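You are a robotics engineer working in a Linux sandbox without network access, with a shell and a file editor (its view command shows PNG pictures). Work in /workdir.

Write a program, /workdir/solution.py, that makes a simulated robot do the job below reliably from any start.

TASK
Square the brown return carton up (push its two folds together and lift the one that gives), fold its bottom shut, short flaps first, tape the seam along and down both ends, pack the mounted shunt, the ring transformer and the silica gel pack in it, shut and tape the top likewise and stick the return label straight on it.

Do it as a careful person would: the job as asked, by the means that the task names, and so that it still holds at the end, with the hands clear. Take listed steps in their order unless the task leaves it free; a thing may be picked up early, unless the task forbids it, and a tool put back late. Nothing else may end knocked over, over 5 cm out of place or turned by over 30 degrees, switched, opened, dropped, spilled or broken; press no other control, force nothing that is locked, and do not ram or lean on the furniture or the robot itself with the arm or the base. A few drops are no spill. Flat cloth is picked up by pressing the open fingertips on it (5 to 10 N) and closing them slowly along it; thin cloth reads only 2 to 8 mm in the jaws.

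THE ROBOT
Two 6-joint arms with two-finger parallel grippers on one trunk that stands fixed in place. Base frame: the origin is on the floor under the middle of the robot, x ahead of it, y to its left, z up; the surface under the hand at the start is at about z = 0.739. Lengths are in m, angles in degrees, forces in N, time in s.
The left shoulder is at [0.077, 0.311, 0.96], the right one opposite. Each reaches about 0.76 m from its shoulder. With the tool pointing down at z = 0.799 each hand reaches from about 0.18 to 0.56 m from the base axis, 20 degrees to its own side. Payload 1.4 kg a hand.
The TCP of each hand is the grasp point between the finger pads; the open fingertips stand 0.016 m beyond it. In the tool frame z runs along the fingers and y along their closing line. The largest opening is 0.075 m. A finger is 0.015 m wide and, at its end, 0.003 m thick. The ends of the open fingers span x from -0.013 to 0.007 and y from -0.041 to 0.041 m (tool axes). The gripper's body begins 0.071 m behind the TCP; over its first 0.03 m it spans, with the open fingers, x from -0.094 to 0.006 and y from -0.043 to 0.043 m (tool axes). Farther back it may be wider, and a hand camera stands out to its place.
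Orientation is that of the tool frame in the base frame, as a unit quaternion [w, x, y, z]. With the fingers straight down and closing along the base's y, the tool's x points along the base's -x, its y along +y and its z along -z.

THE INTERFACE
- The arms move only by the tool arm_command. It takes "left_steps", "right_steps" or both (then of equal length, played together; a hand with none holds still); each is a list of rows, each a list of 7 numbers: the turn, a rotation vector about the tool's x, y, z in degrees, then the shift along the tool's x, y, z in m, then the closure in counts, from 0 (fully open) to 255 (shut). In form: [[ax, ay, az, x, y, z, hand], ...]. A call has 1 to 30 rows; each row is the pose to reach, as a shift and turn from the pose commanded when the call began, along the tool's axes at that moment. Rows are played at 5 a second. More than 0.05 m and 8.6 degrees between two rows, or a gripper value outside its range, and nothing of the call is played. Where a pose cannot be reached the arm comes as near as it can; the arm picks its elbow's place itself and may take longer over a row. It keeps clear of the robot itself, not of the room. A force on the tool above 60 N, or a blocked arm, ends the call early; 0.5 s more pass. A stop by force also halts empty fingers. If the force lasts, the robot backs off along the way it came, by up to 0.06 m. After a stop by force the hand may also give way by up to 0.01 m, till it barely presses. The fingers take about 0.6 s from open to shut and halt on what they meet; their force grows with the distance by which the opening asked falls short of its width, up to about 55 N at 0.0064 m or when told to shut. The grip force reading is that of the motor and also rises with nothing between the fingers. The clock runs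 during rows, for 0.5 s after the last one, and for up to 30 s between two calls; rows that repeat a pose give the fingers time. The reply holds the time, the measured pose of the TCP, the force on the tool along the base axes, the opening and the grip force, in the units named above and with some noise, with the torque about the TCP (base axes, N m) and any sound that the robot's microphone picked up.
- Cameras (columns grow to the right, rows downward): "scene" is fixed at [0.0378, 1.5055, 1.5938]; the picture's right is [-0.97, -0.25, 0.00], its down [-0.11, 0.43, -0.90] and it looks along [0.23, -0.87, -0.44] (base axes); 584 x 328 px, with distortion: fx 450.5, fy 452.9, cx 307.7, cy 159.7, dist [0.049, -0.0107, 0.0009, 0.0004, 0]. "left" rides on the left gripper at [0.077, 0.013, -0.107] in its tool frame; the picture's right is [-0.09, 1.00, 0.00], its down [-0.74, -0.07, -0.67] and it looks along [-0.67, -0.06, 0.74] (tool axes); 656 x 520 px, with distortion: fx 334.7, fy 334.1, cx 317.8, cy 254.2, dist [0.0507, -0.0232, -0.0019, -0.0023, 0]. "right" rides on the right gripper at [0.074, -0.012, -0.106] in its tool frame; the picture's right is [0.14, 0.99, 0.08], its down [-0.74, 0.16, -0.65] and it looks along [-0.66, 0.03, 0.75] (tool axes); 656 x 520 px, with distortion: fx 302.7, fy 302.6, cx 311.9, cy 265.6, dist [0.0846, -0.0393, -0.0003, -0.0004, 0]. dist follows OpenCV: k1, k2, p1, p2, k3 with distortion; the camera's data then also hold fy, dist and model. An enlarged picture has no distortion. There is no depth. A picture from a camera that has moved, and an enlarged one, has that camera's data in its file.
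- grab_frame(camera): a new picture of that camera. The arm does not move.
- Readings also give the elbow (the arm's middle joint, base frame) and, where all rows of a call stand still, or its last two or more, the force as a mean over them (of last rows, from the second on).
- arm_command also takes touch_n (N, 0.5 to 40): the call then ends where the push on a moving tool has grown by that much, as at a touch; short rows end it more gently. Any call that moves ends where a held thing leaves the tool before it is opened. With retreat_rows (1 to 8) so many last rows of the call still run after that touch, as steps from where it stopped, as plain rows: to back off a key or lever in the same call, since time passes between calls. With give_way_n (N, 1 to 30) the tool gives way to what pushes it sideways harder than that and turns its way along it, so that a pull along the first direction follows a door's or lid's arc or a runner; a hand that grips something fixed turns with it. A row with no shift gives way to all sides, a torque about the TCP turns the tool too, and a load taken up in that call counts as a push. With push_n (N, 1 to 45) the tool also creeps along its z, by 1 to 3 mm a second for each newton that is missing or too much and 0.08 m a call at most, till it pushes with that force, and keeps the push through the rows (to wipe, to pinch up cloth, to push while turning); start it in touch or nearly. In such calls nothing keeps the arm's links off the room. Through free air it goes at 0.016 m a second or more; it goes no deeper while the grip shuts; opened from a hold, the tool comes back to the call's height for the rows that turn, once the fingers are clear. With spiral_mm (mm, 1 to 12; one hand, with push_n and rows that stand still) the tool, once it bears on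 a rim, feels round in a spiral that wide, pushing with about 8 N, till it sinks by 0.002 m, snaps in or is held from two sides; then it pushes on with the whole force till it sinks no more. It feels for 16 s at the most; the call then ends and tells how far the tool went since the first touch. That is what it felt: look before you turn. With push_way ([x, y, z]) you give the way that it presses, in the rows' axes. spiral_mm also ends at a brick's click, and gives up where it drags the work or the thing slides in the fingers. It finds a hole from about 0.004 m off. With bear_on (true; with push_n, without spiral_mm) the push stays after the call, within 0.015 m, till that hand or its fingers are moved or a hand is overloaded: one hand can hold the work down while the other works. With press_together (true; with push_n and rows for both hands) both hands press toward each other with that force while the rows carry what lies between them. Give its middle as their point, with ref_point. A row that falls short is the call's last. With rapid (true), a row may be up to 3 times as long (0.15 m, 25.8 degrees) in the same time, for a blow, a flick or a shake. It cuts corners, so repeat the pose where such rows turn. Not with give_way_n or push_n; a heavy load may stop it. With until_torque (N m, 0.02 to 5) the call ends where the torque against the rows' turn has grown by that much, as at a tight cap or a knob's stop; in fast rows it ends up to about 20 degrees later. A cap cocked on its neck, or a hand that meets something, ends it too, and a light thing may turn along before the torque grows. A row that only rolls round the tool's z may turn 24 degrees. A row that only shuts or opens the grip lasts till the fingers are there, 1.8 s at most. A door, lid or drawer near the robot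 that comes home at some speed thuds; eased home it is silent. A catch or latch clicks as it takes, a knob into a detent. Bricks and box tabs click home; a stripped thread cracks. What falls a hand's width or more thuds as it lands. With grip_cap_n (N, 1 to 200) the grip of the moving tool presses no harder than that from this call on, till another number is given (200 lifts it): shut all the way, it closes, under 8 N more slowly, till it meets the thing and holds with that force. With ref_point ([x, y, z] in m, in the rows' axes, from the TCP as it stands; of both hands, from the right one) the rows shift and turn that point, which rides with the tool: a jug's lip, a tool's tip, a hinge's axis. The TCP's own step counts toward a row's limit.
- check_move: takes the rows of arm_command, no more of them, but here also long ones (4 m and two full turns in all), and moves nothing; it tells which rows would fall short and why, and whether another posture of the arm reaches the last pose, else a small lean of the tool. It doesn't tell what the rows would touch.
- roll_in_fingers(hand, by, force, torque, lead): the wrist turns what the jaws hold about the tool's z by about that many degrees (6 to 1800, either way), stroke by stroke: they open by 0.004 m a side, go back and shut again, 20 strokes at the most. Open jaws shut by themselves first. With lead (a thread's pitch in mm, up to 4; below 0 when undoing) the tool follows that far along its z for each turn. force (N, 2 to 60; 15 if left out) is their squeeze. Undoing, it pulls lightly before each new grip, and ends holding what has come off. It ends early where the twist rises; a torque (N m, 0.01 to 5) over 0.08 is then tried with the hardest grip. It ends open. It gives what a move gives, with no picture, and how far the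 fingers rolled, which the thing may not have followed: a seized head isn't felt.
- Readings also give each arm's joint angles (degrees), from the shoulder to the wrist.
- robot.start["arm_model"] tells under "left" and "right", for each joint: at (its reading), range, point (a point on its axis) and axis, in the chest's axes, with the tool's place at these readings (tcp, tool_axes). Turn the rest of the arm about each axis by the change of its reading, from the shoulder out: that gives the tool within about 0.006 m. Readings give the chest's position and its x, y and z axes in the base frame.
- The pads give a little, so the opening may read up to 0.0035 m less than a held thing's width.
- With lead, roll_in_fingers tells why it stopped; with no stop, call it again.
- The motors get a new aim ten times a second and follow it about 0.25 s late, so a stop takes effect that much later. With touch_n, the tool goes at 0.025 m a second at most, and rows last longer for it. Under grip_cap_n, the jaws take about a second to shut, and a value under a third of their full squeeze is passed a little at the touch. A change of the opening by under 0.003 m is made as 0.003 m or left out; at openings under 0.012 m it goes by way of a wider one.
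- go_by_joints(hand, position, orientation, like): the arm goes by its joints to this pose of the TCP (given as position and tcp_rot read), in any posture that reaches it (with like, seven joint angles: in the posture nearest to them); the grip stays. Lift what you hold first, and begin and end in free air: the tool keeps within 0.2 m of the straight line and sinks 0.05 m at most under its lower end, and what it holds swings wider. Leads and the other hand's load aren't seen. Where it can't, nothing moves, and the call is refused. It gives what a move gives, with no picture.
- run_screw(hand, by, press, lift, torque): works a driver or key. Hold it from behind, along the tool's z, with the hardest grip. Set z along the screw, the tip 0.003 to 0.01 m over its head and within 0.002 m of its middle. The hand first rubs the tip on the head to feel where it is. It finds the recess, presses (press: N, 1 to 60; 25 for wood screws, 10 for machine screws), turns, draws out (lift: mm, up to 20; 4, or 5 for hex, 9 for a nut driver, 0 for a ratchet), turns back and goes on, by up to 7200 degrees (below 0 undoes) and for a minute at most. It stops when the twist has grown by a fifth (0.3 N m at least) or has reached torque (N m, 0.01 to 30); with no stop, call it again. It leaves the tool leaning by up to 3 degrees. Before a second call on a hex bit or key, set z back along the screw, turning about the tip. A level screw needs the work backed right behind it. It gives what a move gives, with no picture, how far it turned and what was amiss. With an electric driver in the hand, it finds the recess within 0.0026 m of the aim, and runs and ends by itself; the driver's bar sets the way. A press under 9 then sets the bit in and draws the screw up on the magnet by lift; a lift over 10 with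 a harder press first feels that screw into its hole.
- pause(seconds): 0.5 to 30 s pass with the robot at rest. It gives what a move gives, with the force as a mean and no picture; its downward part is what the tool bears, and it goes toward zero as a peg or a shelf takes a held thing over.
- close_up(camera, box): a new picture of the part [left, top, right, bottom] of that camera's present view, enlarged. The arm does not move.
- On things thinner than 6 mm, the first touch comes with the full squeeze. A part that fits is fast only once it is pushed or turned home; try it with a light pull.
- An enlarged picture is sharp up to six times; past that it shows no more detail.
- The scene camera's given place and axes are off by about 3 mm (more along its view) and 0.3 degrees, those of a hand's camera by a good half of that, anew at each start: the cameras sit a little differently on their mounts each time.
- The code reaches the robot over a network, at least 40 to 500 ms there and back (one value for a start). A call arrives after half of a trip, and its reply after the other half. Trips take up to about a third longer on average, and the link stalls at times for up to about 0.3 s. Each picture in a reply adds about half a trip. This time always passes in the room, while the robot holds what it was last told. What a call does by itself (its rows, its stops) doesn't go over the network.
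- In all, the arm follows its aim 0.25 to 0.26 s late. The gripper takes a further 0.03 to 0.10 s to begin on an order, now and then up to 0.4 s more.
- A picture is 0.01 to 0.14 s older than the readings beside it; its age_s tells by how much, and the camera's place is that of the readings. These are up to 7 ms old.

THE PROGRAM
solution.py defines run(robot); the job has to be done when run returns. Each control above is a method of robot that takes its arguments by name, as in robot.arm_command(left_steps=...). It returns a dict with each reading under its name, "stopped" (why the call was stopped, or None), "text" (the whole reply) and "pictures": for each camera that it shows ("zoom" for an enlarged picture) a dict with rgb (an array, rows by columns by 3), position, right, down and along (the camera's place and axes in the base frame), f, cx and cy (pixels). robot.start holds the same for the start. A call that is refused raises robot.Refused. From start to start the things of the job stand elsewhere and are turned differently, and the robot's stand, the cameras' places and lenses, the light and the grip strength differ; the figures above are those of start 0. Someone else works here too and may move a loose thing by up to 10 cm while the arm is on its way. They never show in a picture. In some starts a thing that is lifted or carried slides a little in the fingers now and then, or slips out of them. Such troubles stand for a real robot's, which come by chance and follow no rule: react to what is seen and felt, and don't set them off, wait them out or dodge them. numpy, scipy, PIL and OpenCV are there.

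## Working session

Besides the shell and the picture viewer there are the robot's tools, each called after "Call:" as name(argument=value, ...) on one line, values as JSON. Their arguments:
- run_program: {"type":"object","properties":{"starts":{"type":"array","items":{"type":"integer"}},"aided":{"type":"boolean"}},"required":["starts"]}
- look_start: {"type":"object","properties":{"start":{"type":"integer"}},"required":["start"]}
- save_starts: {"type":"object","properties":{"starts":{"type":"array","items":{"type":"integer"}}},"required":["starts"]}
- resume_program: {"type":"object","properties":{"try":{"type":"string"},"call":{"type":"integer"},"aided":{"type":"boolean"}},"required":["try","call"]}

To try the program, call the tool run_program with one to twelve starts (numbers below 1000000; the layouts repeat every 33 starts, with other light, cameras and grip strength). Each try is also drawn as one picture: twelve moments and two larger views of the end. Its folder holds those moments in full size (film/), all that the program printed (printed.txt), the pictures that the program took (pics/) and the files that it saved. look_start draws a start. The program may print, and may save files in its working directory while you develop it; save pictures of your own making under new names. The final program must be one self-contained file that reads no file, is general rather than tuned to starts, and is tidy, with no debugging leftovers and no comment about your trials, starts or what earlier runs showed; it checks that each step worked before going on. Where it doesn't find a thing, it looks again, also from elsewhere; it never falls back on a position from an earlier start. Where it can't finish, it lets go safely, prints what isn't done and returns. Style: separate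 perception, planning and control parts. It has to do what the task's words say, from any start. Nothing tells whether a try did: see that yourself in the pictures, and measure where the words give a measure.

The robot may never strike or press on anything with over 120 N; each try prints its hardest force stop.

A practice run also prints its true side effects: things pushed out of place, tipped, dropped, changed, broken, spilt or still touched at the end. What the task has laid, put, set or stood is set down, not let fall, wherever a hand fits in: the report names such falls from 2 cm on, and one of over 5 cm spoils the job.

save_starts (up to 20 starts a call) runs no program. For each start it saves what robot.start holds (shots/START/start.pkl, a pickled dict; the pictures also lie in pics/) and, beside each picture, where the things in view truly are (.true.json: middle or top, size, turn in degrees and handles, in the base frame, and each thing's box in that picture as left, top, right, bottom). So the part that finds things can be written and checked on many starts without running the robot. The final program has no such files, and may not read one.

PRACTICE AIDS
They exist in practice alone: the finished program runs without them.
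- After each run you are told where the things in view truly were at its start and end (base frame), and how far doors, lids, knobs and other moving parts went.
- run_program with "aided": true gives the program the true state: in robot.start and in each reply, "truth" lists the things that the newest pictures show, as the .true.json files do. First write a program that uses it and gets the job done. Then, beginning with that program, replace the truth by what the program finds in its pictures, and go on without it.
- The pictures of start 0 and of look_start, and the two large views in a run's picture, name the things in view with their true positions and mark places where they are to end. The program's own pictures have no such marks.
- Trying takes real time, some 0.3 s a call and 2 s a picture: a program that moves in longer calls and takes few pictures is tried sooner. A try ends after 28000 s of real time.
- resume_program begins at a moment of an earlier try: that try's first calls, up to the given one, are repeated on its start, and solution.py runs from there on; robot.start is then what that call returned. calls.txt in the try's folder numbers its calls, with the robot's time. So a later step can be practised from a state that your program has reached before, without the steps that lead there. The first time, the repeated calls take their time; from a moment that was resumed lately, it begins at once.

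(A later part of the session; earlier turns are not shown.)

```bash
cd /workdir && cat src/d_*.py src/e_*.py
```

```text
# ======================================================================== perception: finding things on the table


def block(x, y, z):
    return corners(*zip(x, y, z))


def disc(x, y, radius, z):
    angle, height = grid(range(0, 360, 20), z)
    return vectors(x + radius * cosd(angle), y + radius * sind(angle), height)


class Looks:
    """How a thing looks: convex parts (points, kind of surface, weight), the lowest first.

    Its origin lies `level` above the table, its markings `top` above that, and its size varies by `spread`."""

    def __init__(self, level, top, spread, *parts):
        self.level, self.top, self.spread, self.parts = level, top, spread, parts
        self.radius = max(norm(points[:, :2]).max() for points, _, _ in parts)


FLAT = 'flat carton'
LOOKS = {
    SHUNT: Looks(0, .02, .05, (block((-.0625, .0625), (-.018, .018), (0, .009)), 'black', 1),
                 (block((-.0545, -.023), (-.0127, .0127), (.016, .023)), 'brass', .5),
                 (block((.023, .0545), (-.0127, .0127), (.016, .023)), 'brass', .5)),
    RING: Looks(0, .025, .05, (disc(0, 0, .0275, (0, .032)), 'red', 1),
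                (block((-.018, .018), (.024, .043), (0, .032)), 'red', 1), (disc(0, 0, .01, (.033,)), 'black', .5)),
    SILICA: Looks(0, .028, .05, (block((-.0425, .0425), (-.026, .026), (.02, .028)), 'white', .1),
                  (block((-.03, .03), (.004, .013), (.028, .028)), 'blue', 1),
                  (block((-.03, .03), (-.0135, -.0045), (.028, .028)), 'blue', 1)),
    GUN: Looks(.029, .022, 0, (block((-.1535, -.023), (-.0285, -.0065), (-.021, .021)), 'red', 1),
               (disc(.034, .008, .054, (-.024, .024)), 'warm', .1), (disc(.034, .008, .036, (.026,)), 'red', 1)),
    LABEL: Looks(.075, 0, 0, (block((-.06, .06), (-.026, .084), (-.01, 0)), 'dark', 1),
                 (block((-.038, .038), (-.057, .057), (0, 0)), 'white', 1),
                 (block((-.029, .029), (-.004, .046), (0, 0)), 'print', .3),
                 (block((-.028, .028), (-.041, -.019), (0, 0)), 'grey', .3)),
    FLAT: Looks(CARD / 2, .008, 0, (block((-.11, .26), (-.13, .13), (0, .01)), 'card', 1))}


def closing(image, size):
    return cv2.morphologyEx(image, cv2.MORPH_CLOSE, np.ones((size, size), np.uint8))


def surface_kinds(view, pixels, step):
    """How well each cell of a grid, `step` metres fine, shows each kind of surface."""
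    light, red, yellow = np.moveaxis(view.sample(view.colour, pixels) - np.float32([0, *view.grey]), 2, 0)
    stroke, around = (int(size / step + 0.5) * 2 + 1 for size in (0.003, 0.03))
    shade = light - cv2.dilate(cv2.blur(light, (3, 3)), np.ones((around, around), np.uint8))
    paper, warmth = closing(shade, stroke), red + yellow
    white = ramp(paper, -.65, -.35) * ramp(warmth, .3, .2)
    return {'light': light, 'dark': ramp(shade, -.45, -.75), 'black': ramp(shade, -.6, -.95), 'white': white,
            'print': np.minimum(4 * cv2.blur(white * ramp(paper - shade, .06, .2), (2 * stroke - 1,) * 2), 1),
            'grey': ramp(cv2.blur(shade, (stroke, stroke)), -.08, -.18) * ramp(paper, -.8, -.6), 'red': ramp(red - .5 * yellow, .17, .29),
            'brass': 1.3 * ramp(yellow - red, .05, .2), 'card': view.sample(view.card, pixels), 'warm': ramp(warmth, .25, .4),
            'blue': 2.2 * white * ramp(closing(warmth, 2 * stroke + 1) - warmth, .04, .11) * ramp(warmth, -.04, -.12)}


class Chart:
    """Pictures laid onto one level square. Columns run along x and rows along y."""

    def __init__(self, views, centre, radius, step):
        u = np.arange(-radius, radius, step)
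        self.step, self.points = step, centre + vectors(u[None], u[:, None], 0)
        self.eyes, self.seen, self.kinds = [], [], []
        for view in views:
            line = view.pose.p - self.points
            seen = view.sees(self.points) & (line[..., 2] > 0.35 * norm(line))
            if seen.mean() > 0.02:
                self.eyes.append(view.pose.p)
                self.seen.append(seen * np.float32(np.minimum(0.45 / norm(line), 1) ** 2))
                self.kinds.append(surface_kinds(view, view.project(self.points), step))

    def mean(self, kind, unseen=0.4):
        total = sum(seen * kinds[kind] for seen, kinds in zip(self.seen, self.kinds))
        return np.float32((total + 0.05 * unseen) / (sum(self.seen) + 0.05))

    def _paint(self, looks, pose, scale, eye, corner, size):
        """Which part of a thing covers each cell of a window, as seen from a place."""
        image = np.zeros(size, np.uint8)
        for number, (points, _, _) in enumerate(looks.parts, 1):
            rays = pose(points * scale) - eye
            cells = (eye + rays * (corner[2] - eye[2]) / np.minimum(rays[:, 2:], -0.01) - corner)[:, :2] / self.step
            cells -= 0.4 * np.sign(cells - cells.mean(0))
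            cv2.fillConvexPoly(image, cv2.convexHull(np.rint(16 * cells).astype(np.int32)), number, shift=4)
        return image

    def guesses(self, looks, allowed, count):
        """The places and turns at which a thing's top view matches best."""
        half = int(looks.radius / self.step) + 2
        means = {kind: self.mean(kind) - 0.5 for _, kind, _ in looks.parts}
        corner, yaws, scores = np.array([-half * self.step, -half * self.step, 0]), np.arange(0, 360, 10.0), []
        for yaw in yaws:
            image = self._paint(looks, Pose(0 * X, rot(Z, yaw)), 1, 100 * Z, corner, (2 * half + 1,) * 2)
            parts = [cv2.filter2D(means[kind], -1, np.float32(image == k) / (image == k).sum())
                     for k, (_, kind, _) in enumerate(looks.parts, 1)]
            scores.append(np.where(allowed, np.mean(parts, 0) + np.min(parts, 0), -9))
        best, found = np.max(scores, 0), []
        for _ in range(count):
            cell = np.unravel_index(best.argmax(), best.shape)
            if best[cell] > -0.6:
                found.append((self.points[cell] - looks.top * Z, yaws[np.argmax([s[cell] for s in scores])]))
            best[norm(self.points - self.points[cell]) < 0.6 * looks.radius] = -9
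        return found

    def refine(self, looks, place, yaw, scale=1.0):
        """Fit a thing's outlines near a guess."""
        reach = looks.radius * 1.15 + 0.04
        low, high = (np.maximum((place + s * reach - self.points[0, 0]) / self.step, 0).astype(int) for s in (-1, 1))
        window = np.s_[low[1]:high[1], low[0]:high[0]]
        corner, size = self.points[low[1], low[0]], self.seen[0][window].shape
        near = norm((self.points[window] - place)[..., :2]) < looks.radius
        k = np.argmax([(seen[window][near] > 0).mean() ** 3 * unit(eye - place)[2] / norm(eye - place)
                       for seen, eye in zip(self.seen, self.eyes)])
        seen, weights = self.seen[k][window] > 0, np.array([weight for _, _, weight in looks.parts])

        def unpack(x):
            return Pose(place + 0.01 * np.array([x[0], x[1], 0]), rot(Z, yaw + 8 * x[2])), scale + looks.spread * x[3]

        def tally(x):
            image = self._paint(looks, *unpack(x), self.eyes[k], corner, size)
            parts = [(image == j, self.kinds[k][kind][window]) for j, (_, kind, _) in enumerate(looks.parts, 1)]
            return np.array([(kind[part] @ seen[part], seen[part].sum(), part.sum()) for part, kind in parts]).T

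        def cost(x):
            matched, shown, _ = tally(x)
            return (2 * x[3] ** 2 + 0.2 * x[:3] @ x[:3]) * 1e-5 / self.step ** 2 - weights @ (matched - 0.5 * shown)

        x = np.zeros(4)
        for width in (1, 0.3):
            x = minimize(cost, x, method='Nelder-Mead', options={
                'initial_simplex': x + width * (np.eye(5, 4) - 0.2), 'xatol': 0.02, 'fatol': 1, 'maxfev': 150}).x
        matched, shown, whole = tally(x)
        shares = np.minimum((matched + 3) / (shown + 5), 1)
        return Sighting(*unpack(x), (shares.mean() + shares.min()) / 2, shown @ weights / (whole @ weights + 1))


class Sighting:
    """Where a thing was seen, its size against the usual one, how well it matched and how much of it showed."""

    def __init__(self, pose, scale, match, visible):
        self.pose, self.scale, self.match, self.visible = pose, scale, match, visible


def find_thing(name, views, table, near, within, taken=Boxes()):
    """The best sighting of a thing within some distance of a point and outside other things, or None."""
    looks = LOOKS[name]
    radius = within + looks.radius + 0.03
    chart = Chart(views, np.array([*near[:2], table + looks.level + looks.top]), radius, max(0.001, radius / 190))
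    if not chart.eyes:
        return None
    allowed = (norm((chart.points - near)[..., :2]) < within) & (taken.distance(chart.points) > 0.005)
    found = [chart.refine(looks, place, yaw + turn) for place, yaw in chart.guesses(looks, allowed, 3 if within > 0.2 else 1)
             for turn in (0, 180)]
    return max((s for s in found if s.match > 0.6 and s.visible > 0.4), key=lambda s: s.match, default=None)


def confirm_thing(thing, view):
    """A sighting of a thing close to where it is taken to be, or None."""
    looks = LOOKS[thing.name]
    chart = Chart([view], thing.pose.p + looks.top * Z, 1.15 * looks.radius + 0.04, 0.001)
    if not chart.eyes:
        return None
    sighting = chart.refine(looks, thing.pose.p, heading(thing.pose.R[:, 0]), thing.scale)
    return sighting if sighting.match > 0.6 and sighting.visible > 0.15 else None


def find_table(views, inside):
    """The table's frame (middle of its near edge, x away from it) and its half width, from a point on it."""
    chart = Chart(views, inside, 0.9, 0.005)
    slopes, weight = 0, 0.05
    for seen, kinds in zip(chart.seen, chart.kinds):
        seen = cv2.erode(seen, np.ones((7, 7)))
        change = np.dstack(np.gradient(cv2.GaussianBlur(kinds['light'], (0, 0), 1))[::-1])
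        slopes, weight = slopes + seen[..., None] * change / (norm(change)[..., None] + 0.05), weight + seen
    slopes, places = (slopes / weight[..., None]).reshape(-1, 2), (chart.points - inside)[..., :2].reshape(-1, 2)

    def edge(outward, least, span):
        across = places @ [-outward[1], outward[0]]
        near = (places @ outward > least) & (np.abs(across) < span)
        votes = np.bincount(np.rint(places[near] @ outward / 0.005).astype(int), -slopes[near] @ outward)
        votes = np.convolve(votes, [1, 2, 1], 'same')
        return votes.max(), 0.005 * votes.argmax()

    def edges(yaw):
        x, y = rot(Z, yaw)[:2, :2].T
        return np.array([edge(-x, 0.1, 0.5), edge(y, 0.3, 0.2), edge(-y, 0.3, 0.2)])

    yaw = max(np.arange(-30, 30.1, 0.75), key=lambda yaw: edges(yaw)[:, 0].sum())
    front, left, right = edges(yaw)[:, 1]
    return Pose(inside, rot(Z, yaw)) * Pose([-front, (left - right) / 2, 0]), (left + right) / 2


LEAFLET_TILT = rot(Y, -54.0)
LEAFLET = Boxes.between([-.005, -.22, -.15], [.33, .22, .005])


def find_leaflet(views, desk):
    """The tilted leaflet's pose: its brown drawings agree between the pictures only on its own plane."""
    sheet = vectors(np.arange(0.02, 0.2, 0.006)[:, None], np.arange(-0.5, 0.5, 0.006), 0)

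    def agreement(pose):
        points = pose(sheet)
        seen = np.array([view.sees(points) for view in views])
        card = np.array([view.sample(view.card, view.project(points)) for view in views])
        return (((seen * card).sum(0) / (seen.sum(0) + 1)) ** 3).sum(0)

    poses = [desk * Pose([depth, 0, 0], rot(Z, yaw) @ LEAFLET_TILT)
             for depth, yaw in zip(*grid(np.arange(0.38, 0.62, 0.015), range(-12, 13, 4)))]
    pose = max(poses, key=lambda p: agreement(p).sum())
    along = np.convolve(np.minimum(agreement(pose), 2), np.hanning(80) ** 0.3, 'same')
    return pose * Pose(sheet[0, along.argmax()] * Y)


# ======================================================================== perception: the carton's state


def find_flat_carton(view, table, near):
    """The flat carton's pose. The slots between its flaps are off centre and tell which way round it lies."""
    sighting = find_thing(FLAT, [view], table, near, 0.35)
    if sighting is None or sighting.visible < 0.7 or sighting.match < 0.8:
        return None
    slots = vectors(np.arange(0.03, 0.05, 0.001)[:, None], np.outer([-1, 1], np.arange(0.065, 0.125, 0.003)).ravel(), 0.009)
    light, found = np.ascontiguousarray(view.colour[..., 0]), []
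    for turn in (0.0, 180.0):
        pose = sighting.pose.turned(rot(Z, turn), Carton(sighting.pose).middle)
        fit = Fit([view], lambda x: [Carton(nudge(x, view.pose.p) * pose).panels], [.015] * 3 + [3] * 3)
        points = (nudge(fit.x, view.pose.p) * pose)(slots)
        darkness = view.sample(closing(light, 15) - light, view.project(points)) * view.sees(points)
        found.append((darkness.mean(1).max(), pose))
    (faint, _), (clear, pose) = sorted(found, key=lambda f: f[0])
    return pose if clear > 1.5 * faint + 0.03 else None


def search_carton(views, carton, within, turns):
    """The carton slid to where its outline covers the most card and tape."""
    steps = np.linspace(-within, within, 15)
    x, y, turn = grid(steps, steps, turns)
    motions = carton.slide(carton.middle + vectors(x, y, 0), turn)
    points = motions[:, None](carton.panels.corners().reshape(-1, 3))
    scores = np.zeros(len(x))
    for view in views:
        warm = ramp((view.colour[..., 1:] - view.grey).sum(2) / view.tint.sum(), .4, .7)
        gain = cv2.resize((warm - 0.5) * view.free, None, fx=0.25, fy=0.25, interpolation=cv2.INTER_AREA)
        for k, pixels in enumerate(view.project(points).astype(np.int32)):
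            inside = cv2.fillConvexPoly(np.zeros(gain.shape, np.uint8), cv2.convexHull(pixels), 1, shift=2)
            scores[k] += gain[inside > 0].sum()
    return carton.moved(motions[scores.argmax()])


def fit_carton(views, carton, shift=0.015, shear=5.0, bend=5.0):
    """The carton's state fitted to the edges in some pictures, and that fit."""
    upper = np.repeat([carton.upper_end == BOTTOM, carton.upper_end != BOTTOM], 4)

    def state(x):
        flaps = carton.flaps.copy()
        flaps[upper] += x[4:8]
        return Carton(carton.slide(carton.middle + [x[0], x[1], 0], x[2]) * carton.pose, carton.opening + x[3], flaps)

    def model(x):
        panels = state(x).panels
        return [panels.at(Pose(camera_error)) for camera_error in x[8:].reshape(-1, 3)]

    spread = [shift, shift, 400 * shift, shear] + [bend] * 4 + [0.0015] * 3 * len(views)
    fit = max((Fit(views, model, spread, seed=seed) for seed in range(2)), key=lambda f: f.share)
    return state(fit.x), fit


def taped_share(views, carton, points):
    """The share of these points on the carton that show tape, or None if too few of them are in view."""
    taped, seen = np.zeros(len(points), bool), np.zeros(len(points), bool)
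    for view in views:
        length, _, _, face = carton.panels.cast(view.pose.p, points - view.pose.p)
        clear = view.sees(points) & (length > 0.97) & ((face * unit(view.pose.p - points)).sum(1) > 0.3)
        hue = view.sample(view.colour, view.project(points))[:, 1:] - view.grey
        taped, seen = taped | clear & (hue.sum(1) > 1.3 * view.tint.sum()), seen | clear
    return taped.sum() / seen.sum() if seen.mean() > 0.6 else None


# ======================================================================== planning: clearance and ways

ROBOT_BODY = Boxes.between([-.1, -.5, .825], [.155, .5, .895]) + Boxes.between([-.2, -.07, 0], [.03, .07, 1.8])


class Space:
    """What one arm, with what it holds, has to keep clear of."""

    def __init__(self, model, tool_balls, obstacles, other_balls):
        self.model, self.tool_balls = model, tool_balls
        self.obstacles, self.other_balls = obstacles + ROBOT_BODY, other_balls

    def clearance(self, q):
        centres, radii = arm_balls(self.model, np.atleast_2d(q), self.tool_balls)
        gap = (self.obstacles.distance(centres) - radii).min(1)
        if self.other_balls is not None:
            others, other_radii = self.other_balls
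            square = (centres ** 2).sum(2)[..., None] + (others ** 2).sum(1) - 2 * centres @ others.T
            gap = np.minimum(gap, (np.sqrt(np.maximum(square, 0)) - radii[:, None] - other_radii).min((1, 2)) - 0.01)
        return gap

    def find_way(self, start, goal, margin=0.025):
        """Joint angles along a free way: straight if that is free, else by two growing trees."""
        ends = np.array([start, goal])
        end_gaps = np.minimum(self.clearance(ends) - 0.003, margin)

        def free(a, b):
            q = np.linspace(a, b, int(np.abs(b - a).max() / 2.5) + 2)
            from_ends = np.abs(q[:, None] - ends).max(2)
            return np.all(self.clearance(q) >= np.minimum((end_gaps + 0.0012 * np.maximum(from_ends - 2, 0)).min(1), margin))

        if free(start, goal):
            return [start, goal]
        rng = np.random.default_rng(0)
        low = np.maximum(ends.min(0) - [30, 50, 50, 50, 40, 40], JOINT_LOW + [3, 3, 15, 3, 12, 3])
        high = np.minimum(ends.max(0) + [30, 20, 30, 50, 40, 40], JOINT_HIGH - [3, 3, 12, 3, 12, 3])
        trees = [[[start]], [[goal]]]
        for k in range(700):
            grown, other = trees[k % 2], trees[1 - k % 2]
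            target = rng.uniform(low, high)
            branch = min(grown, key=lambda b: norm(b[-1] - target))
            node = branch[-1] + (target - branch[-1]) * min(1, rng.uniform(10, 60) / norm(target - branch[-1]))
            if not free(branch[-1], node):
                continue
            grown.append(branch + [node])
            meeting = min(other, key=lambda b: norm(b[-1] - node))
            if free(node, meeting[-1]):
                way = grown[-1] + meeting[::-1]
                return shorten(way if k % 2 == 0 else way[::-1], free, rng)
        if margin > 0.01:
            return self.find_way(start, goal, margin - 0.008)
        raise Failure('no free way for the %s arm' % self.model.hand)


def shorten(way, free, rng):
    for _ in range(30):
        if len(way) < 3:
            break
        i, j = sorted(rng.choice(len(way) - 1, 2, replace=False))
        a, b = (way[k] + rng.choice([rng.uniform(), end]) * (way[k + 1] - way[k]) for k, end in ((i, 0), (j, 1)))
        if free(a, b):
            way = way[:i + 1] + [a, b] + way[j + 1:]
            way = [q for k, q in enumerate(way) if k == 0 or norm(q - way[k - 1]) > 1e-6]
    return way


def ball_gaps(a, b):
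    """Least distance between two sets of balls, for any leading indices."""
    square = (a[0] ** 2).sum(-1)[..., None] + (b[0] ** 2).sum(-1)[..., None, :] - 2 * a[0] @ np.swapaxes(b[0], -1, -2)
    return (np.sqrt(np.maximum(square, 0)) - a[1][:, None] - b[1]).min((-1, -2))


def merit(value, enough):
    """Up to 1 for a margin that is large enough, and far below 0 for one that is used up."""
    return np.minimum(value / enough, 1) + 3 * np.minimum(value / enough - 0.2, 0)


class Options:
    """The best of many ways (n x m poses) that one hand could take.

    The whole arm keeps clear of `room`. All of it but the last `bare` metres of the fingers keeps clear of `work`,
    which is given once or for each of the m stages. `forces` are those that the tool is to exert at the stages.
    `index`, `score` and `ways` list the best ones; `scores` rates all, with minus infinity for those that won't do."""

    def __init__(self, arm, ways, room, work=Boxes(), cost=0.0, opening=0.0, forces=np.zeros(3), bare=0.035, keep=50, least=0):
        q = arm.model.joints(ways)
        asked = q + arm.twist(q, np.asarray(forces), arm.point) + arm.twist(q, arm.weight * Z, arm.middle)
        jump = np.abs(np.diff(q, axis=1, prepend=q[:, :1])).max(2)
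        margin = np.min([joint_margin(q), joint_margin(asked), 75 - jump], (0, 2))
        score = merit(margin, 15) - cost
        best = np.argsort(-score)[:max(1, min(15 * keep, (margin > 0).sum()))]
        tool = np.vstack([gripper_balls(opening), arm.load_balls])
        centres, radii = arm_balls(arm.model, q[best], tool)
        counted = np.ones(len(radii), bool)
        counted[:len(tool)] = tool[:, 2] < TIP[2] - bare
        counted[len(tool) - len(arm.load_balls):len(tool)] = bare == 0
        stages = [work] * q.shape[1] if isinstance(work, Boxes) else work
        work_gap = np.min([(w.distance(centres[:, k, counted]) - radii[counted]).min(1) for k, w in enumerate(stages)], 0)
        room_gap = ((room + ROBOT_BODY).distance(centres) - radii).min((1, 2))
        score = score[best] + 2 * merit(room_gap, 0.025) + 2 * merit(work_gap, 0.012)
        self.scores = np.full(len(q), -np.inf)
        self.scores[best] = np.where((margin[best] > least) & (np.minimum(room_gap, work_gap) > -0.002), score, -np.inf)
        kept = np.argsort(-score)[:keep]
        self.index, self.score, self.ways = best[kept], score[kept], ways[best[kept]]
        self.margins = np.column_stack([margin[self.index], 1e3 * room_gap[kept], 1e3 * work_gap[kept]])
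        self.true = centres[kept], radii
        self.told = arm_balls(arm.model.as_read(), asked[self.index], gripper_balls(opening))

    @classmethod
    def staying(cls, arm, forces=np.zeros((1, 3))):
        return cls(arm, Pose.row([arm.goal] * len(forces))[None], Boxes(), opening=arm.opening, forces=arm.force + forces)

    def beside(self, other, enough):
        """The best pair of ways for both hands: its score and its rank among the options of each hand."""
        gaps = np.array([np.minimum(ball_gaps((self.true[0][k], self.true[1]), other.true),
                                    ball_gaps((self.told[0][k], self.told[1]), other.told) - 0.01).min(1)
                         for k in range(len(self.index))])
        score = self.score[:, None] + other.score + 2 * merit(gaps, enough)
        i, j = np.unravel_index(score.argmax(), score.shape)
        self.gap = gaps[i, j]
        return score[i, j], i, j
```

```bash
cd /workdir && sed -n 1,260p src/f_*.py
```

```text
# ======================================================================== planning: the moves of the job

DOWN = frame(-Z, x=-X)
ACROSS, ASLANT, PACKING = -90.0, -32.0, -126.0
LABEL_LANE = Boxes.between([-.06, -.2, -.075], [.06, 0, 0])


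def tips(points, R, sink=0.003):
    """Tool poses whose fingertips reach a little beyond these points."""
    return Pose(points, R) * Pose(sink * Z - TIP)


def best_of(plans, what):
    """Of several (options, ...) the one with the best way."""
    plan = max(plans, key=lambda p: p[0].score[0])
    if plan[0].margins[0, 0] < -3:
        raise Failure('no arm can ' + what)
    return plan


def best_pair(options, enough=0.03):
    """For each hand the rank of the way that goes best with the other hand's."""
    _, right, left = options['right'].beside(options['left'], enough)
    return {'left': left, 'right': right}


class Grips:
    """The tool poses with which a thing can be taken. Askew jaws turn it as they close, to the pose `held`.

    The first `square` grips are not askew; the others repeat these in the same order."""

    def __init__(self, thing):
        build = thing.build
        self.askew, lean, side, turn, shift = grid((0, -15, 15, -30, 30), range(-45, 31, 5), (0, 180), build.turns, build.shifts)
        spot = build.spot * thing.scale + vectors(shift, 0, 0.007 * np.abs(sind(lean)))
        self.held, self.taken = (tips(spot, rot(Z, side + turn + a) @ rot(Y, -lean) @ frame(-Z, x=X), 0) for a in (0, self.askew))
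        self.opening, self.square = min(thing.width() + 0.035, FULL_OPENING), (self.askew == 0).sum()
        self.cost = np.abs(self.askew) / 20 + np.abs(lean) / 100 + np.abs(turn) / 100 + 10 * np.abs(shift)
        self.possible = thing.width() / cosd(self.askew) + 0.03 * np.abs(sind(self.askew)) < self.opening - 0.008
        self.possible &= (self.askew == 0) | (len(build.turns) == 1)
        for poses, opening in ((self.taken, self.opening), (self.held, thing.width())):
            balls = gripper_balls(opening)
            self.possible &= (build.boxes[1:].distance(poses[:, None](balls[:, :3]) / thing.scale) - balls[:, 3]).min(1) > -0.003


def reach_options(cell, thing, poses, opening, cost=0.0):
    """Ways straight down to tool poses at the table."""
    return Options(cell.bot[thing.hand], Pose.row([poses + 0.07 * Z, poses]), cell.room(thing.name, 'table'),
                   cell.table_box(), cost, opening, bare=0.03, keep=60, least=3)


def grip_scores(cell, thing, grips):
    """How good each grip is where the thing lies now."""
    scores = reach_options(cell, thing, thing.pose * grips.taken, grips.opening, grips.cost).scores
    return np.where(grips.possible & (scores + grips.cost > 2), scores, -np.inf)


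def upright_scores(grips):
    return np.where(grips.possible & (grips.askew == 0) & (grips.held.R[:, 2, 2] < -0.9), 5 - grips.cost, -np.inf)


def work_zone(cell):
    """The room that the carton needs while it is stood up, turned and tipped."""
    return sum((Boxes(cell.spot + 0.02 * X, rot(Z, yaw), [.17, .075, .3]) for yaw in (0, 45, 90, 135)),
               Boxes(cell.spot + 0.02 * X, rot(Z, ASLANT), [.2, .1, .3]))


def plan_parking(cell, thing, grips, now, wanted, zone):
    """A grip for now and a free place outside a zone from where one of the wanted grips can follow."""
    arm, balls = cell.bot[thing.hand], thing.balls()
    x, y, yaw = grid(np.arange(0.06, 0.46, 0.025), np.arange(-0.55, 0.54, 0.025), range(0, 360, 15))
    places = cell.desk * Pose(vectors(x, y, LOOKS[thing.name].level), rot(Z, yaw))
    places = places[norm((places.p - arm_base(thing.hand))[:, :2]) < 0.62]
    centres = places[:, None](balls[:, :3])
    gap, spare = ((boxes.distance(centres) - balls[:, 3]).min(1) for boxes in (
        cell.room(thing.name, 'table') + zone, work_zone(cell) + LABEL_LANE.at(cell.things[LABEL].pose)))
    places, spare, gap = (a[gap > 0.008] for a in (places, spare, gap))
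    if not len(gap) or not np.isfinite(wanted.max()):
        raise Failure('there is no free place for the ' + thing.name)

    def best_grips(scores):
        some = np.flatnonzero(np.isfinite(scores))
        some = some[np.argsort(-scores[some])]
        some = some[np.sort(np.unique(some % grips.square, return_index=True)[1])[:40]]
        margin = joint_margin(arm.model.joints(places[:, None] * grips.held[some] + 0.03 * Z))
        total = scores[some] + 2 * merit(margin, 25)
        return some[total.argmax(1)], total.max(1)

    (first, a), (second, b) = best_grips(now), best_grips(wanted)
    score = a + b + merit(gap, 0.04) + 2 * ramp(spare, -0.02, 0.01) - 2 * norm(places.p - thing.pose.p)
    few = np.argsort(-score)[:900]
    score = score[few] + sum(reach_options(cell, thing, places[few] * grips.held[k[few]], grips.opening).scores
                             for k in (first, second))
    if not np.isfinite(score.max()):
        raise Failure('the %s cannot be set down within reach' % thing.name)
    return first[few[score.argmax()]], places[few[score.argmax()]]


def plan_putting(cell, thing):
    """A free place for a thing that is held."""
    grips = Grips(thing)
    same = np.where(norm(grips.held.p - thing.grip.p) + norm(grips.held.R - thing.grip.R).sum(1) < 1e-6, 0, -np.inf)
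    return plan_parking(cell, thing, grips, same, same, work_zone(cell))[1]


def plan_return(cell, thing, grips):
    """How well each grip can lay a thing back about where it was found, and the place for each."""
    x, y, turn = grid((0, -.02, .02), (0, -.02, .02), (0, -18, 18))
    places = Pose(thing.home.p + vectors(x, y, 0), rot(Z, turn) @ thing.home.R)
    scores = np.array([grip_scores(cell, Thing(thing.name, place), grips)
                       - 100 * in_zone(Thing(thing.name, place), cell.room(thing.name, 'table')) for place in places])
    scores = np.where((grips.askew == 0) & (scores > -50), scores - (np.hypot(x, y) / 0.02 + np.abs(turn) / 18)[:, None], -np.inf)
    if not np.isfinite(scores.max()):
        raise Failure('the place of the %s cannot be reached' % thing.name)
    return np.resize(scores.max(0)[:grips.square], len(grips.cost)), places[np.resize(scores.argmax(0)[:grips.square], len(grips.cost))]


def plan_retreat(cell, hand):
    """A pose a little way off from where a hand is, with as much room as can be had."""
    arm = cell.bot[hand]
    poses = arm.pose + 0.05 * unit(vectors(*grid((-1, 0, 1), (-1, 0, 1), (0.01, 1, 2))) - arm.pose.R[:, 2])
    q = arm.model.joints(poses)
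    return poses[np.argmax(cell.space(hand).clearance(q) + np.minimum(joint_margin(q), 0))]


def plan_slide(cell, hand, name, top, shifts, costs, force):
    """A fingertip pressed on top of a thing slides it by one of some shifts."""
    k, lean, spin = grid(range(len(shifts)), range(0, 76, 5), range(0, 360, 30))
    tip, k = tips(top, rot(Z, heading(top - arm_base(hand))) @ rot(Y, -lean) @ DOWN @ rot(Z, spin)), k.astype(int)
    cell.bot[hand].carry(point=TIP)
    options = Options(cell.bot[hand], Pose.row([tip + 0.03 * Z, tip, tip + shifts[k], tip + shifts[k] + 0.04 * Z]), cell.room(name),
                      cost=np.array(costs)[k] + lean / 200, forces=np.outer([0, 1, 1, 0], -force * Z))
    return best_of([(options,)], 'reach the ' + name)[0].ways[0]


def plan_pull(cell, thing, force):
    """A slide that draws a far thing nearer."""
    boxes, out, turns = thing.boxes(), unit((thing.pose.p - arm_base(thing.hand)) * [1, 1, 0]), np.arange(-60, 61, 20)
    shifts = -0.09 * rot(Z, turns) @ out
    free = (cell.room(thing.name, 'table') + cell.off_table()).distance(boxes.C[0] + shifts)
    return plan_slide(cell, thing.hand, thing.name, boxes.C[0] + boxes.H[0, 2] * Z - 0.012 * out, shifts,
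                      np.abs(turns) / 100 - 2 * merit(free, 0.08), force)


def squaring_margin(cell, carton):
    """Degrees that the arms have to spare for squaring the flat carton where it lies."""
    stop, lifter = plan_squaring(carton)
    ways = {'left': [stop, stop + 0.04 * Z], 'right': [lifter + 0.04 * Z] + fold_arc(carton, lifter, (2, 50, 100, 140))}
    return min(joint_margin(cell.bot[hand].model.joints(way)).min() for hand, way in ways.items())


def plan_flat_place(cell):
    """The flat carton where both hands can square it, with as little as possible in the way."""
    carton, plans = cell.carton, []
    for x, y, yaw in zip(*grid((0, 0.02), (0.03, 0.06, 0.09, 0.12), range(-105, -69, 5))):
        target = Carton(Pose([cell.lying_spot[0] + x, y, carton.pose.p[2]], rot(Z, yaw)))
        zone = flat_zone(carton, target)
        cost = norm(target.middle - carton.middle) / 0.1 + carton.pose.angle_to(target.pose) / 40
        cost += sum((5 if t.name == LABEL else 1) * in_zone(t, zone) for t in cell.things.values())
        rim = target.panels.corners()
        cost += 100 * max(0, 0.005 - cell.desk.local(rim)[..., 0].min()) + 100 * max(0, 0.02 - cell.fixed.distance(rim).min())
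        plans.append((cost - 5 * merit(squaring_margin(cell, target), 12), target))
    return min(plans, key=lambda p: p[0])[1]


def flat_zone(carton, target):
    """What the flat carton sweeps on its way, and the room for the hand that lifts its fold."""
    turn = wrap(heading(target.pose.R[:, 0]) - heading(carton.pose.R[:, 0]))
    sheet = Boxes.between([-.11, -.13, -.01], [.26, .13, .1]).at(carton.pose)
    return sum((sheet.at(carton.slide(carton.middle + s * (target.middle - carton.middle), s * turn))
                for s in np.linspace(0, 1, 9)), Boxes.between([.26, -.1, -.01], [.34, .05, .1]).at(target.pose))


def in_zone(thing, zone):
    boxes = thing.boxes()
    rims = np.linspace(boxes.corners(), np.roll(boxes.corners(), 3, 1), 7)
    return zone.distance(rims).min() < 0.003


def plan_drag(cell, place, turn, force):
    """Ways for two fingertips that press on the flat carton's flaps and slide it."""
    carton, options = cell.carton, {}
    motions = [carton.slide(carton.middle + s * (place - carton.middle), s * turn) for s in np.linspace(0, 1, 5)]
    for hand in HANDS:
        x, y, lean, way, spin = grid((0.09, 0.13), (-0.09, 0.09), (0, 15, 30), range(0, 360, 60), range(0, 360, 45))
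        tip = carton.pose * tips(vectors(0.075 - SIDE[hand] * x, y, 0.01), rot(Z, way) @ rot(Y, lean) @ rot(Z, spin) @ DOWN)
        ways = Pose.row([tip + 0.04 * Z] + [m * tip for m in motions] + [motions[-1] * tip + 0.04 * Z])
        cell.bot[hand].carry(point=TIP)
        options[hand] = Options(cell.bot[hand], ways, cell.room('carton', 'table'), cost=lean / 60 - 3 * x,
                                forces=np.outer([0, 1, 1, 1, 1, 1, 0], -force * Z))
    return {hand: options[hand].ways[rank] for hand, rank in best_pair(options).items()}


def plan_squaring(carton):
    """The left fingertip before the ledge of the lower flap, and the right one before the fold that gives."""
    pose = carton.pose
    stop = pose * tips([.02, -.142, .0085], frame(cosd(60) * Y - sind(60) * Z, x=-X), 0)
    axes = frame(-cosd(32) * X - sind(32) * Z, x=-Y)
    return stop, pose * tips([.27, -.04, .003], axes, 0) * Pose(np.sign(axes[2, 1]) * FULL_OPENING / 2 * Y)


def fold_arc(carton, lifter, angles):
    return [lifter + carton.pose.R @ [WIDTH * (cosd(a) - 1) - 0.013, 0, WIDTH * (sind(a) - sind(2))] for a in angles]


def plan_stand_up(cell, end, yaws):
    """A pinch on the uppermost flap of the lying carton that rolls this end to the top."""
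    carton, panels, plans = cell.carton, cell.carton.panels, []
    flap = 4 + 4 * end + panels.C[4 + 4 * end:8 + 4 * end, 2].argmax()
    inward = carton.pose.R[:, 1] * (1 - 2 * end)
    start = Pose(carton.middle, frame(Z, x=inward))
    local, shares = panels.at(start.inverse()), np.linspace(0, 1, 8)
    spin, dip, slant, along = grid((0, 180), (0, 10, 20), range(-60, 61, 15), (-.03, 0, .03))
    pinches = [Pose(local.C[flap] + vectors(-.018, along, 0),
                    rot(Z, slant) @ rot(Y, dip * max(0, 1 - 3 * s)) @ frame(X, y=Z) @ rot(Z, spin)) for s in shares]
    for hand, yaw in itertools.product(HANDS, yaws):
        turn = wrap(yaw - heading(inward) - 90 * (flap % 2 == 0), 180)
        way = [carton.slide(start.p + s * (cell.spot - start.p), turn * s * s) * start * Pose(R=rot(Y, 90 * s)) for s in shares]
        way = [w + (cell.table + 0.015 * (0 < s < 1) - local.at(w).corners()[..., 2].min()) * Z for w, s in zip(way, shares)]
        tool = [w * pinch for w, pinch in zip(way, pinches)]
        cost = dip / 60 + np.abs(slant) / 240 + 8 * np.abs(along) + abs(yaw - yaws[0]) / 100
        options = Options(cell.bot[hand], Pose.row([tool[0] - 0.045 * inward] + tool + [tool[-1] + 0.045 * Z]),
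                          cell.room('carton'), cost=cost, opening=0.04)
        plans.append((options, hand, way[-1] * start.inverse()))
    options, hand, motion = best_of(plans, 'stand the carton up')
    return hand, options.ways[0], motion


def flap_pinches(carton, side, alongs):
    """Tool poses that pinch a standing flap from above, their lean and place along it, and the other panels."""
    flap = 4 + 4 * carton.upper_end + side
    up = carton.panels.R[flap, :, 1] * (2 * carton.upper_end - 1)
    right = np.cross(Z, carton.outward(side))
    spin, lean, along = grid((0, 180), range(-60, 61, 10), alongs)
    across = np.cross(up, right)
    poses = Pose(carton.panels.C[flap] + 0.018 * up + np.outer(along, right), rot(across, lean) @ frame(-up, y=across) @ rot(Z, spin))
    return poses, lean, along, carton.panels[np.arange(12) != flap]


def plan_turn(cell, place, yaw, lift):
    """A pinch on a standing long flap that takes the carton to a place and heading."""
    carton, plans = cell.carton, []
    turn = wrap(yaw - heading(carton.pose.R[:, 0]), 180)
    motions = [carton.slide(carton.middle + s * (place - carton.middle), s * turn) for s in np.linspace(0, 1, 5)]
    for hand, side in itertools.product(HANDS, (0, 2)):
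        pinch, lean, along, others = flap_pinches(carton, side, (-.06, -.03, 0, .03, .06))
        ways = Pose.row([pinch + 0.045 * Z, pinch] + [m * pinch + lift * Z for m in motions] + [motions[-1] * pinch + z * Z for z in (0, 0.045)])
        plans.append((Options(cell.bot[hand], ways, cell.room('carton'), [others] * 2 + [others.at(m) for m in motions + motions[-1:] * 2],
                              np.abs(lean) / 200 + 3 * np.abs(along), 0.04, bare=0), hand))
    options, hand = best_of(plans, 'turn the carton')
    return hand, options.ways[0], motions[-1]


class Push:
    """Fingertips that fold one of the upper flaps inward, as far as `last` degrees."""

    def __init__(self, carton, side, last, opening, aside=np.zeros(3)):
        self.hinge, self.out = carton.panels.C[side] + HALF_HEIGHT[side % 2] * Z, carton.outward(side)
        self.first, self.last, self.opening, self.aside = carton.upper_flaps()[side], last, opening, aside
        self.inset = 0.012 * (side % 2 == 0)
```

```bash
cd /workdir && sed -n 261,500p src/f_*.py
```

```text
        if opening:
            spin, *self.leans, tilt = grid((0, 180), range(-10, 61, 5), range(-25, 50, 5), [0])
        else:
            spin, *self.leans, tilt = grid(range(0, 360, 30), range(0, 51, 10), range(0, 41, 10), range(-45, 46, 15))
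        self.axes = rot(self.out, tilt) @ frame(-Z, x=self.out) @ rot(Z, spin)
        self.carton, self.side = carton, side

    def normal(self, angle):
        return sind(angle) * Z + cosd(angle) * self.out

    def step(self, angle, force=0.0, force_angle=0.0, gap=0.006):
        point = self.hinge + (0.06 - self.inset * angle / 90) * self.normal(angle + 90) + gap * self.normal(angle)
        lean = self.leans[0] + (self.leans[1] - self.leans[0]) * angle / self.last
        pose = tips(point + self.aside * (0.2 + 0.8 * ramp(angle, 110, 50)), rot(np.cross(Z, self.out), lean) @ self.axes)
        return Step(pose, force=-force * self.normal(force_angle))

    def stages(self):
        angles = np.linspace(self.first, self.last, 6)
        return [self.first, *angles], [self.step(self.first, gap=0.03)] + [self.step(a, 5.0, a) for a in angles]

    def options(self, cell, hand):
        angles, steps = self.stages()
        sides = [self.side] if self.side % 2 else [0, 2]
        cell.bot[hand].carry(point=TIP)
        return Options(cell.bot[hand], Pose.row([s.pose for s in steps]), cell.room('carton'),
                       [self.carton.folded(sides, a).panels for a in angles], np.abs(np.subtract(*self.leans)) / 200,
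                       self.opening, np.array([s.force for s in steps]))

    def choose(self, index):
        self.axes, self.leans = self.axes[index], [lean[index] for lean in self.leans]

    def read(self, arm, drift):
        """The flap's angle, and how far from its hinge the fingertips are."""
        line = arm.pose(TIP - 0.003 * Z) - self.hinge - drift
        inward, up = -line @ self.out, line[2]
        radius = max(np.hypot(inward, up), 0.01)
        return wrap(np.degrees(np.arctan2(inward, up) + np.arcsin(0.006 / radius)) - 90) + 90, radius


def plan_short_flap(cell, side):
    """The hand that folds a short flap, its push, and the other hand's pinch on the near long flap."""
    carton = cell.carton
    hand, near = 'left' if carton.outward(side)[1] > 0 else 'right', carton.side(-X, (0, 2))
    push = Push(carton, side, 145 if cell.packed else 152, FULL_OPENING, 0.02 * carton.outward(near))
    pinch, lean, along, others = flap_pinches(carton, near, SIDE[hand] * np.array([.05, .07, .085]))
    options = {hand: push.options(cell, hand), OTHER[hand]: Options(
        cell.bot[OTHER[hand]], Pose.row([pinch + 0.045 * Z] + [pinch] * 6), cell.room('carton'), others,
        np.abs(SIDE[hand] * lean - 45) / 60 - 10 * np.abs(along), 0.04, [-s.force * [1, 1, 0] for s in push.stages()[1]], bare=0)}
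    ranks = best_pair(options)
    push.choose(options[hand].index[ranks[hand]])
    return hand, push, options[OTHER[hand]].ways[ranks[OTHER[hand]]]


def plan_long_flaps(cell):
    left = cell.carton.side(cell.carton.lid(ASLANT).R[:, 1], (0, 2))
    pushes = {'left': Push(cell.carton, left, 93, 0), 'right': Push(cell.carton, 2 - left, 93, FULL_OPENING)}
    options = {hand: push.options(cell, hand) for hand, push in pushes.items()}
    for hand, rank in best_pair(options).items():
        pushes[hand].choose(options[hand].index[rank])
    return pushes


def seam_of(carton):
    """The middle of the shut seam, with x the way the tape is laid."""
    return carton.lid(ASLANT + 180) + CARD / 2 * Z


def plan_hold(cell, opening, force):
    """The left fingers come down astride the seam and hold both long flaps."""
    seam = seam_of(cell.carton)
    lean, spin = grid((26, 32, 38), (0, 180))
    ways = Pose.row([seam * tips([0.04, 0, z], rot(Y, lean) @ DOWN @ rot(Z, spin)) for z in (0.078, 0.033, 0.002)])
    options = Options(cell.bot['left'], ways, cell.room('carton'), cost=np.abs(lean - 32) / 30, opening=opening,
                      forces=np.outer([0, .5, 1], -force * Z))
    return best_of([(options,)], 'hold the flaps down')[0].ways[0]


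def gun_at(x, z, tilt):
    """The gun in the seam's frame with its roller at a point; at tilt 0 its nose points down."""
    return Pose([x, 0, z], rot(Y, float(tilt)) @ np.column_stack([-Z, -X, Y])) * Pose(-ROLLER)


FAR_TILT, TAPE_DOWN = 53, 0.057


def taping_scores(grips):
    """The gun is held with the hand's camera toward its nose and the fingers leaning a little that way."""
    lean = np.degrees(np.arcsin(grips.held.R[:, 0, 2]))
    fit = (grips.askew == 0) & (grips.held.R[:, 0, 0] > 0) & (np.abs(lean - 12.5) < 4)
    return np.where(fit, 5 - np.abs(lean - 15) / 20, -np.inf)


def plan_steady(cell, seam, grip, force):
    """Where the left fingertip holds the carton, on the laid tape and clear of the gun."""
    stages = [(.098, .012, 20), (.104, .017, 36), (.136, .018, FAR_TILT), (.126, -.016, FAR_TILT), (.126, -TAPE_DOWN, 30)]
    pushes = np.array([[0, 0, -6], [0, 0, 0], [0, 0, 0], [-6, 0, 0], [-6, 0, 0]]) @ seam.R.T
    gun = seam * Pose.row([gun_at(*stage) for stage in stages]) * grip
    x, y, way, dip, spin = grid((-.06, -.03, 0), (-.008, -.02), range(70, 151, 10), (25, 35, 45, 55), range(0, 360, 30))
    tip = seam * tips(vectors(x, y, .003), rot(Z, way) @ rot(Y, 90 + dip) @ rot(Z, spin))
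    options = {'right': Options(cell.bot['right'], gun[None], cell.room('carton'), opening=0.022, forces=pushes),
               'left': Options(cell.bot['left'], Pose.row([tip + 0.04 * Z] + [tip] * 4), cell.room('carton'), cell.carton.panels,
                               -30 * y - dip / 60, forces=np.outer([0, 1, 1, 1, 1], -force * Z) - pushes * [1, 1, 0], bare=0.02, keep=600)}
    return tip[options['left'].index[best_pair(options, 0.06)['left']]]


def plan_tip_over(cell, force):
    """Two finger pads take the long walls near a top corner and tip the carton over its far short edge.

    Gives each hand's way and pad, the direction from the right pad to the left one, and the carton's motion."""
    carton = cell.carton
    start = Pose(carton.middle, carton.lid(ASLANT).R)
    local, left = carton.panels.at(start.inverse()), start.R[:, 1]
    shares = np.array([0, 0, .17, .33, .5, .67, .83, 1, 1])
    gaps = np.array([.025, 0, 0, 0, 0, 0, 0, 0, .025])
    edge = np.array([LENGTH / 2 + CARD, 0, cell.table - start.p[2]])
    way = [start * (Pose().turned(rot(Y, 90 * s), edge) - 0.2 * min(1.7 * s, 1) * X) for s in shares]
    tilt, roll, lag, finger = grid((40, 50, 60, 70), range(-100, 21, 10), (0, 15, 30, 45), (1, -1))
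    pads, options = TIP + np.outer(finger, Y) * FULL_OPENING / 2, {}
    for hand, s in SIDE.items():
        ways = Pose.row([w * Pose([-.09, s * (.091 + gap), .034], rot(Y, roll + lag * ramp(share, .17, .67) - 90 * share)
                                  @ rot(X, -s * tilt) @ frame(-Z, y=s * Y) @ rot(Z, 90 - 90 * finger)) * Pose(-pads)
                         for w, gap, share in zip(way, gaps, shares)])
        cell.bot[hand].carry(point=TIP)
        options[hand] = Options(cell.bot[hand], ways, cell.room('carton'), [local.at(w) for w in way], -lag / 150,
                                FULL_OPENING, np.outer(gaps == 0, -s * force * left), bare=0)
    plans = {hand: (options[hand].ways[rank] - 0.012 * SIDE[hand] * left, pads[options[hand].index[rank]])
             for hand, rank in best_pair(options).items()}
    return plans, left, way[-1] * start.inverse()


def carton_walls(cell):
    return cell.carton.panels[[0, 1, 2, 3, 8, 9, 10, 11]]


def carton_floor(cell):
    return cell.carton.lid(ACROSS) - (HALF_HEIGHT[0] + HALF_HEIGHT[1] - CARD / 2) * Z


SLOTS = {SHUNT: (-.035, .05), RING: (.07, -.012), SILICA: (-.015, -.02)}


def plan_packing(cell, thing, grips):
    """How well each grip can put a thing into the carton, near its slot and beside the others, and the tool's pose."""
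    floor, balls, slot = carton_floor(cell), thing.balls(), SLOTS[thing.name]
    x, y, lean, roll, yaw = grid(np.linspace(-.025, .025, 11), np.linspace(0, -.024, 7) * np.sign(slot[1]),
                                 range(5, 31, 5), (0, 6, 12, 18), (0, 180))
    tools = floor * tips(vectors(slot[0] + x, slot[1] + y, .012), rot(X, roll) @ rot(Z, yaw) @ frame(-Z, x=X) @ rot(Y, lean), 0)
    options = Options(cell.bot[thing.hand], Pose.row([tools + 0.215 * Z, tools]), cell.room('carton', 'table', thing.name),
                      carton_walls(cell), roll / 36 + np.abs(y) / 0.015, thing.width() + 0.01, keep=len(x) // 12)
    tools = tools[options.index][:, None]
    places = tools * grips.held[:grips.square].inverse()
    rise = floor.p[2] - places[:, :, None](thing.build.boxes.corners().reshape(-1, 3) * thing.scale)[..., 2].min(2)
    beside = (cell.contents().distance(places[:, :, None](balls[:, :3])) - balls[:, 3]).min(2)
    pitch = np.abs(places.R[..., 2] @ floor.R[:, 0])
    scores = options.score[:, None] + 2 * merit(beside + 0.003, 0.012) - 10 * pitch - np.abs(floor.local(places.p)[..., 0] - slot[0]) / 0.03
    scores = np.where((pitch < 0.2) & grips.possible[:grips.square] & (options.margins[:, :1] > 3), scores, -np.inf)
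    k = np.arange(len(grips.cost)) % grips.square
    best = scores.argmax(0)[k]
    return scores[best, k], tools[best, 0] + np.outer(rise[best, k], Z)


def plan_descent(cell, hand, pose, opening):
    """A way down into the carton that keeps as far from its walls as can be."""
    balls = np.vstack([gripper_balls(opening), cell.bot[hand].load_balls])
    x, y = grid(*[np.linspace(-.036, .036, 25)] * 2)
    way = [pose]
    for height in (0.02, 0.045, 0.075, 0.11, 0.15, 0.215):
        poses = pose + vectors(x, y, height)
        q = cell.bot[hand].model.joints(poses)
        centres, radii = arm_balls(cell.bot[hand].model, q, balls)
        gap = np.minimum(((carton_walls(cell) + cell.contents()).distance(centres) - radii).min(1), 0.02)
        way.append(poses[np.argmax(gap + np.minimum(joint_margin(q), 4) - 0.15 * norm((poses.p - way[-1].p)[:, :2]))])
    return way[::-1]


class LabelPlan:
    """A pinch on the label's overhang with which it can be peeled off and laid along one of the top flaps."""

    def __init__(self, cell, label):
        arm = cell.bot[label.hand]
        first, self.dip, self.slant, self.spin, side, turn = grid((0, 10, 20, 30, 40, 50), (35, 45, 55), range(-45, 46, 15),
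                                                                  (0, 180), (1, -1), (90, -90))
        self.place = seam_of(cell.carton) * Pose(vectors(0, 0.031 * side, 0), rot(Z, turn))
        self.pinch = self.tool(first, 0, 0.016 * sind(first))
        at = label.pose * self.pinch
        peel = Options(arm, Pose.row([at * Pose(-0.04 * Z), at, at + 0.1 * Z]), cell.room(LABEL), label.boxes(),
                       np.abs(first - 20) / 80 + np.abs(self.slant) / 100, 0.03, keep=len(first))
        lay = Options(arm, Pose.row(self.laying() + [self.parting(*stage) for stage in self.PARTING]), cell.room('carton'),
                      cell.carton.panels, self.dip / 80, 0.012, keep=len(first))
        scores = peel.scores + lay.scores
        if not np.isfinite(scores.max()):
            raise Failure('the label cannot be taken to the carton')
        for name in ('dip', 'slant', 'spin', 'place', 'pinch'):
            setattr(self, name, getattr(self, name)[scores.argmax()])

    def tool(self, dip, y, z):
        return tips(vectors(0, y - 0.043, z), rot(X, -dip) @ rot(Z, self.slant) @ frame(Y, y=Z) @ rot(Z, self.spin), 0)

    def balls(self):
        """Balls that fill the label as it hangs from the fingers, in the tool frame."""
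        x, y = grid((-0.022, 0.022), (-0.02, 0.01, 0.04))
        return np.column_stack([self.tool(0.0, 0, 0).local(vectors(x, y, 0)), 0.016 + 0 * x])

    def laying(self):
        """The free end comes down first."""
        y, z = 0.1 - 0.1 * cosd(self.dip + 10), 0.1 * sind(self.dip + 10)
        return [self.place * self.tool(self.dip, *at) for at in ((y, z + 0.025), (y, z), (0.009, 0.04), (0.002, 0.018))]

    PARTING = ((85, 0.012, 0.018, 0), (95, 0.045, 0.012, 0.035), (105, 0.045, 0, 0.035), (105, 0.045, 0, FULL_OPENING))

    def parting(self, dip, y, z, opening):
        """The finger on the printed side is at this point, while the one on the glue draws off."""
        return self.place * self.tool(float(dip), y, z) * Pose(np.multiply.outer(-cosd(self.spin) * opening / 2, Y))


def plan_dabs(cell, place, force):
    """Fingertip presses along the label, between two poses above its ends."""
    plans = []
    for hand in HANDS:
        lean, way, spin = grid((0, 15, 30), range(0, 360, 60), range(0, 360, 45))
        dabs = [place * tips([0, y, 0.003], rot(Z, way) @ rot(Y, lean) @ rot(Z, spin) @ DOWN) for y in np.linspace(0.048, -0.048, 7)]
        ways = Pose.row([dabs[0] + 0.04 * Z] + dabs + [dabs[-1] + 0.04 * Z])
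        plans.append((Options(cell.bot[hand], ways, cell.room('carton'), cost=lean / 50, forces=-force * Z), hand))
    options, hand = best_of(plans, 'press the label on')
    return hand, options.ways[0]
```

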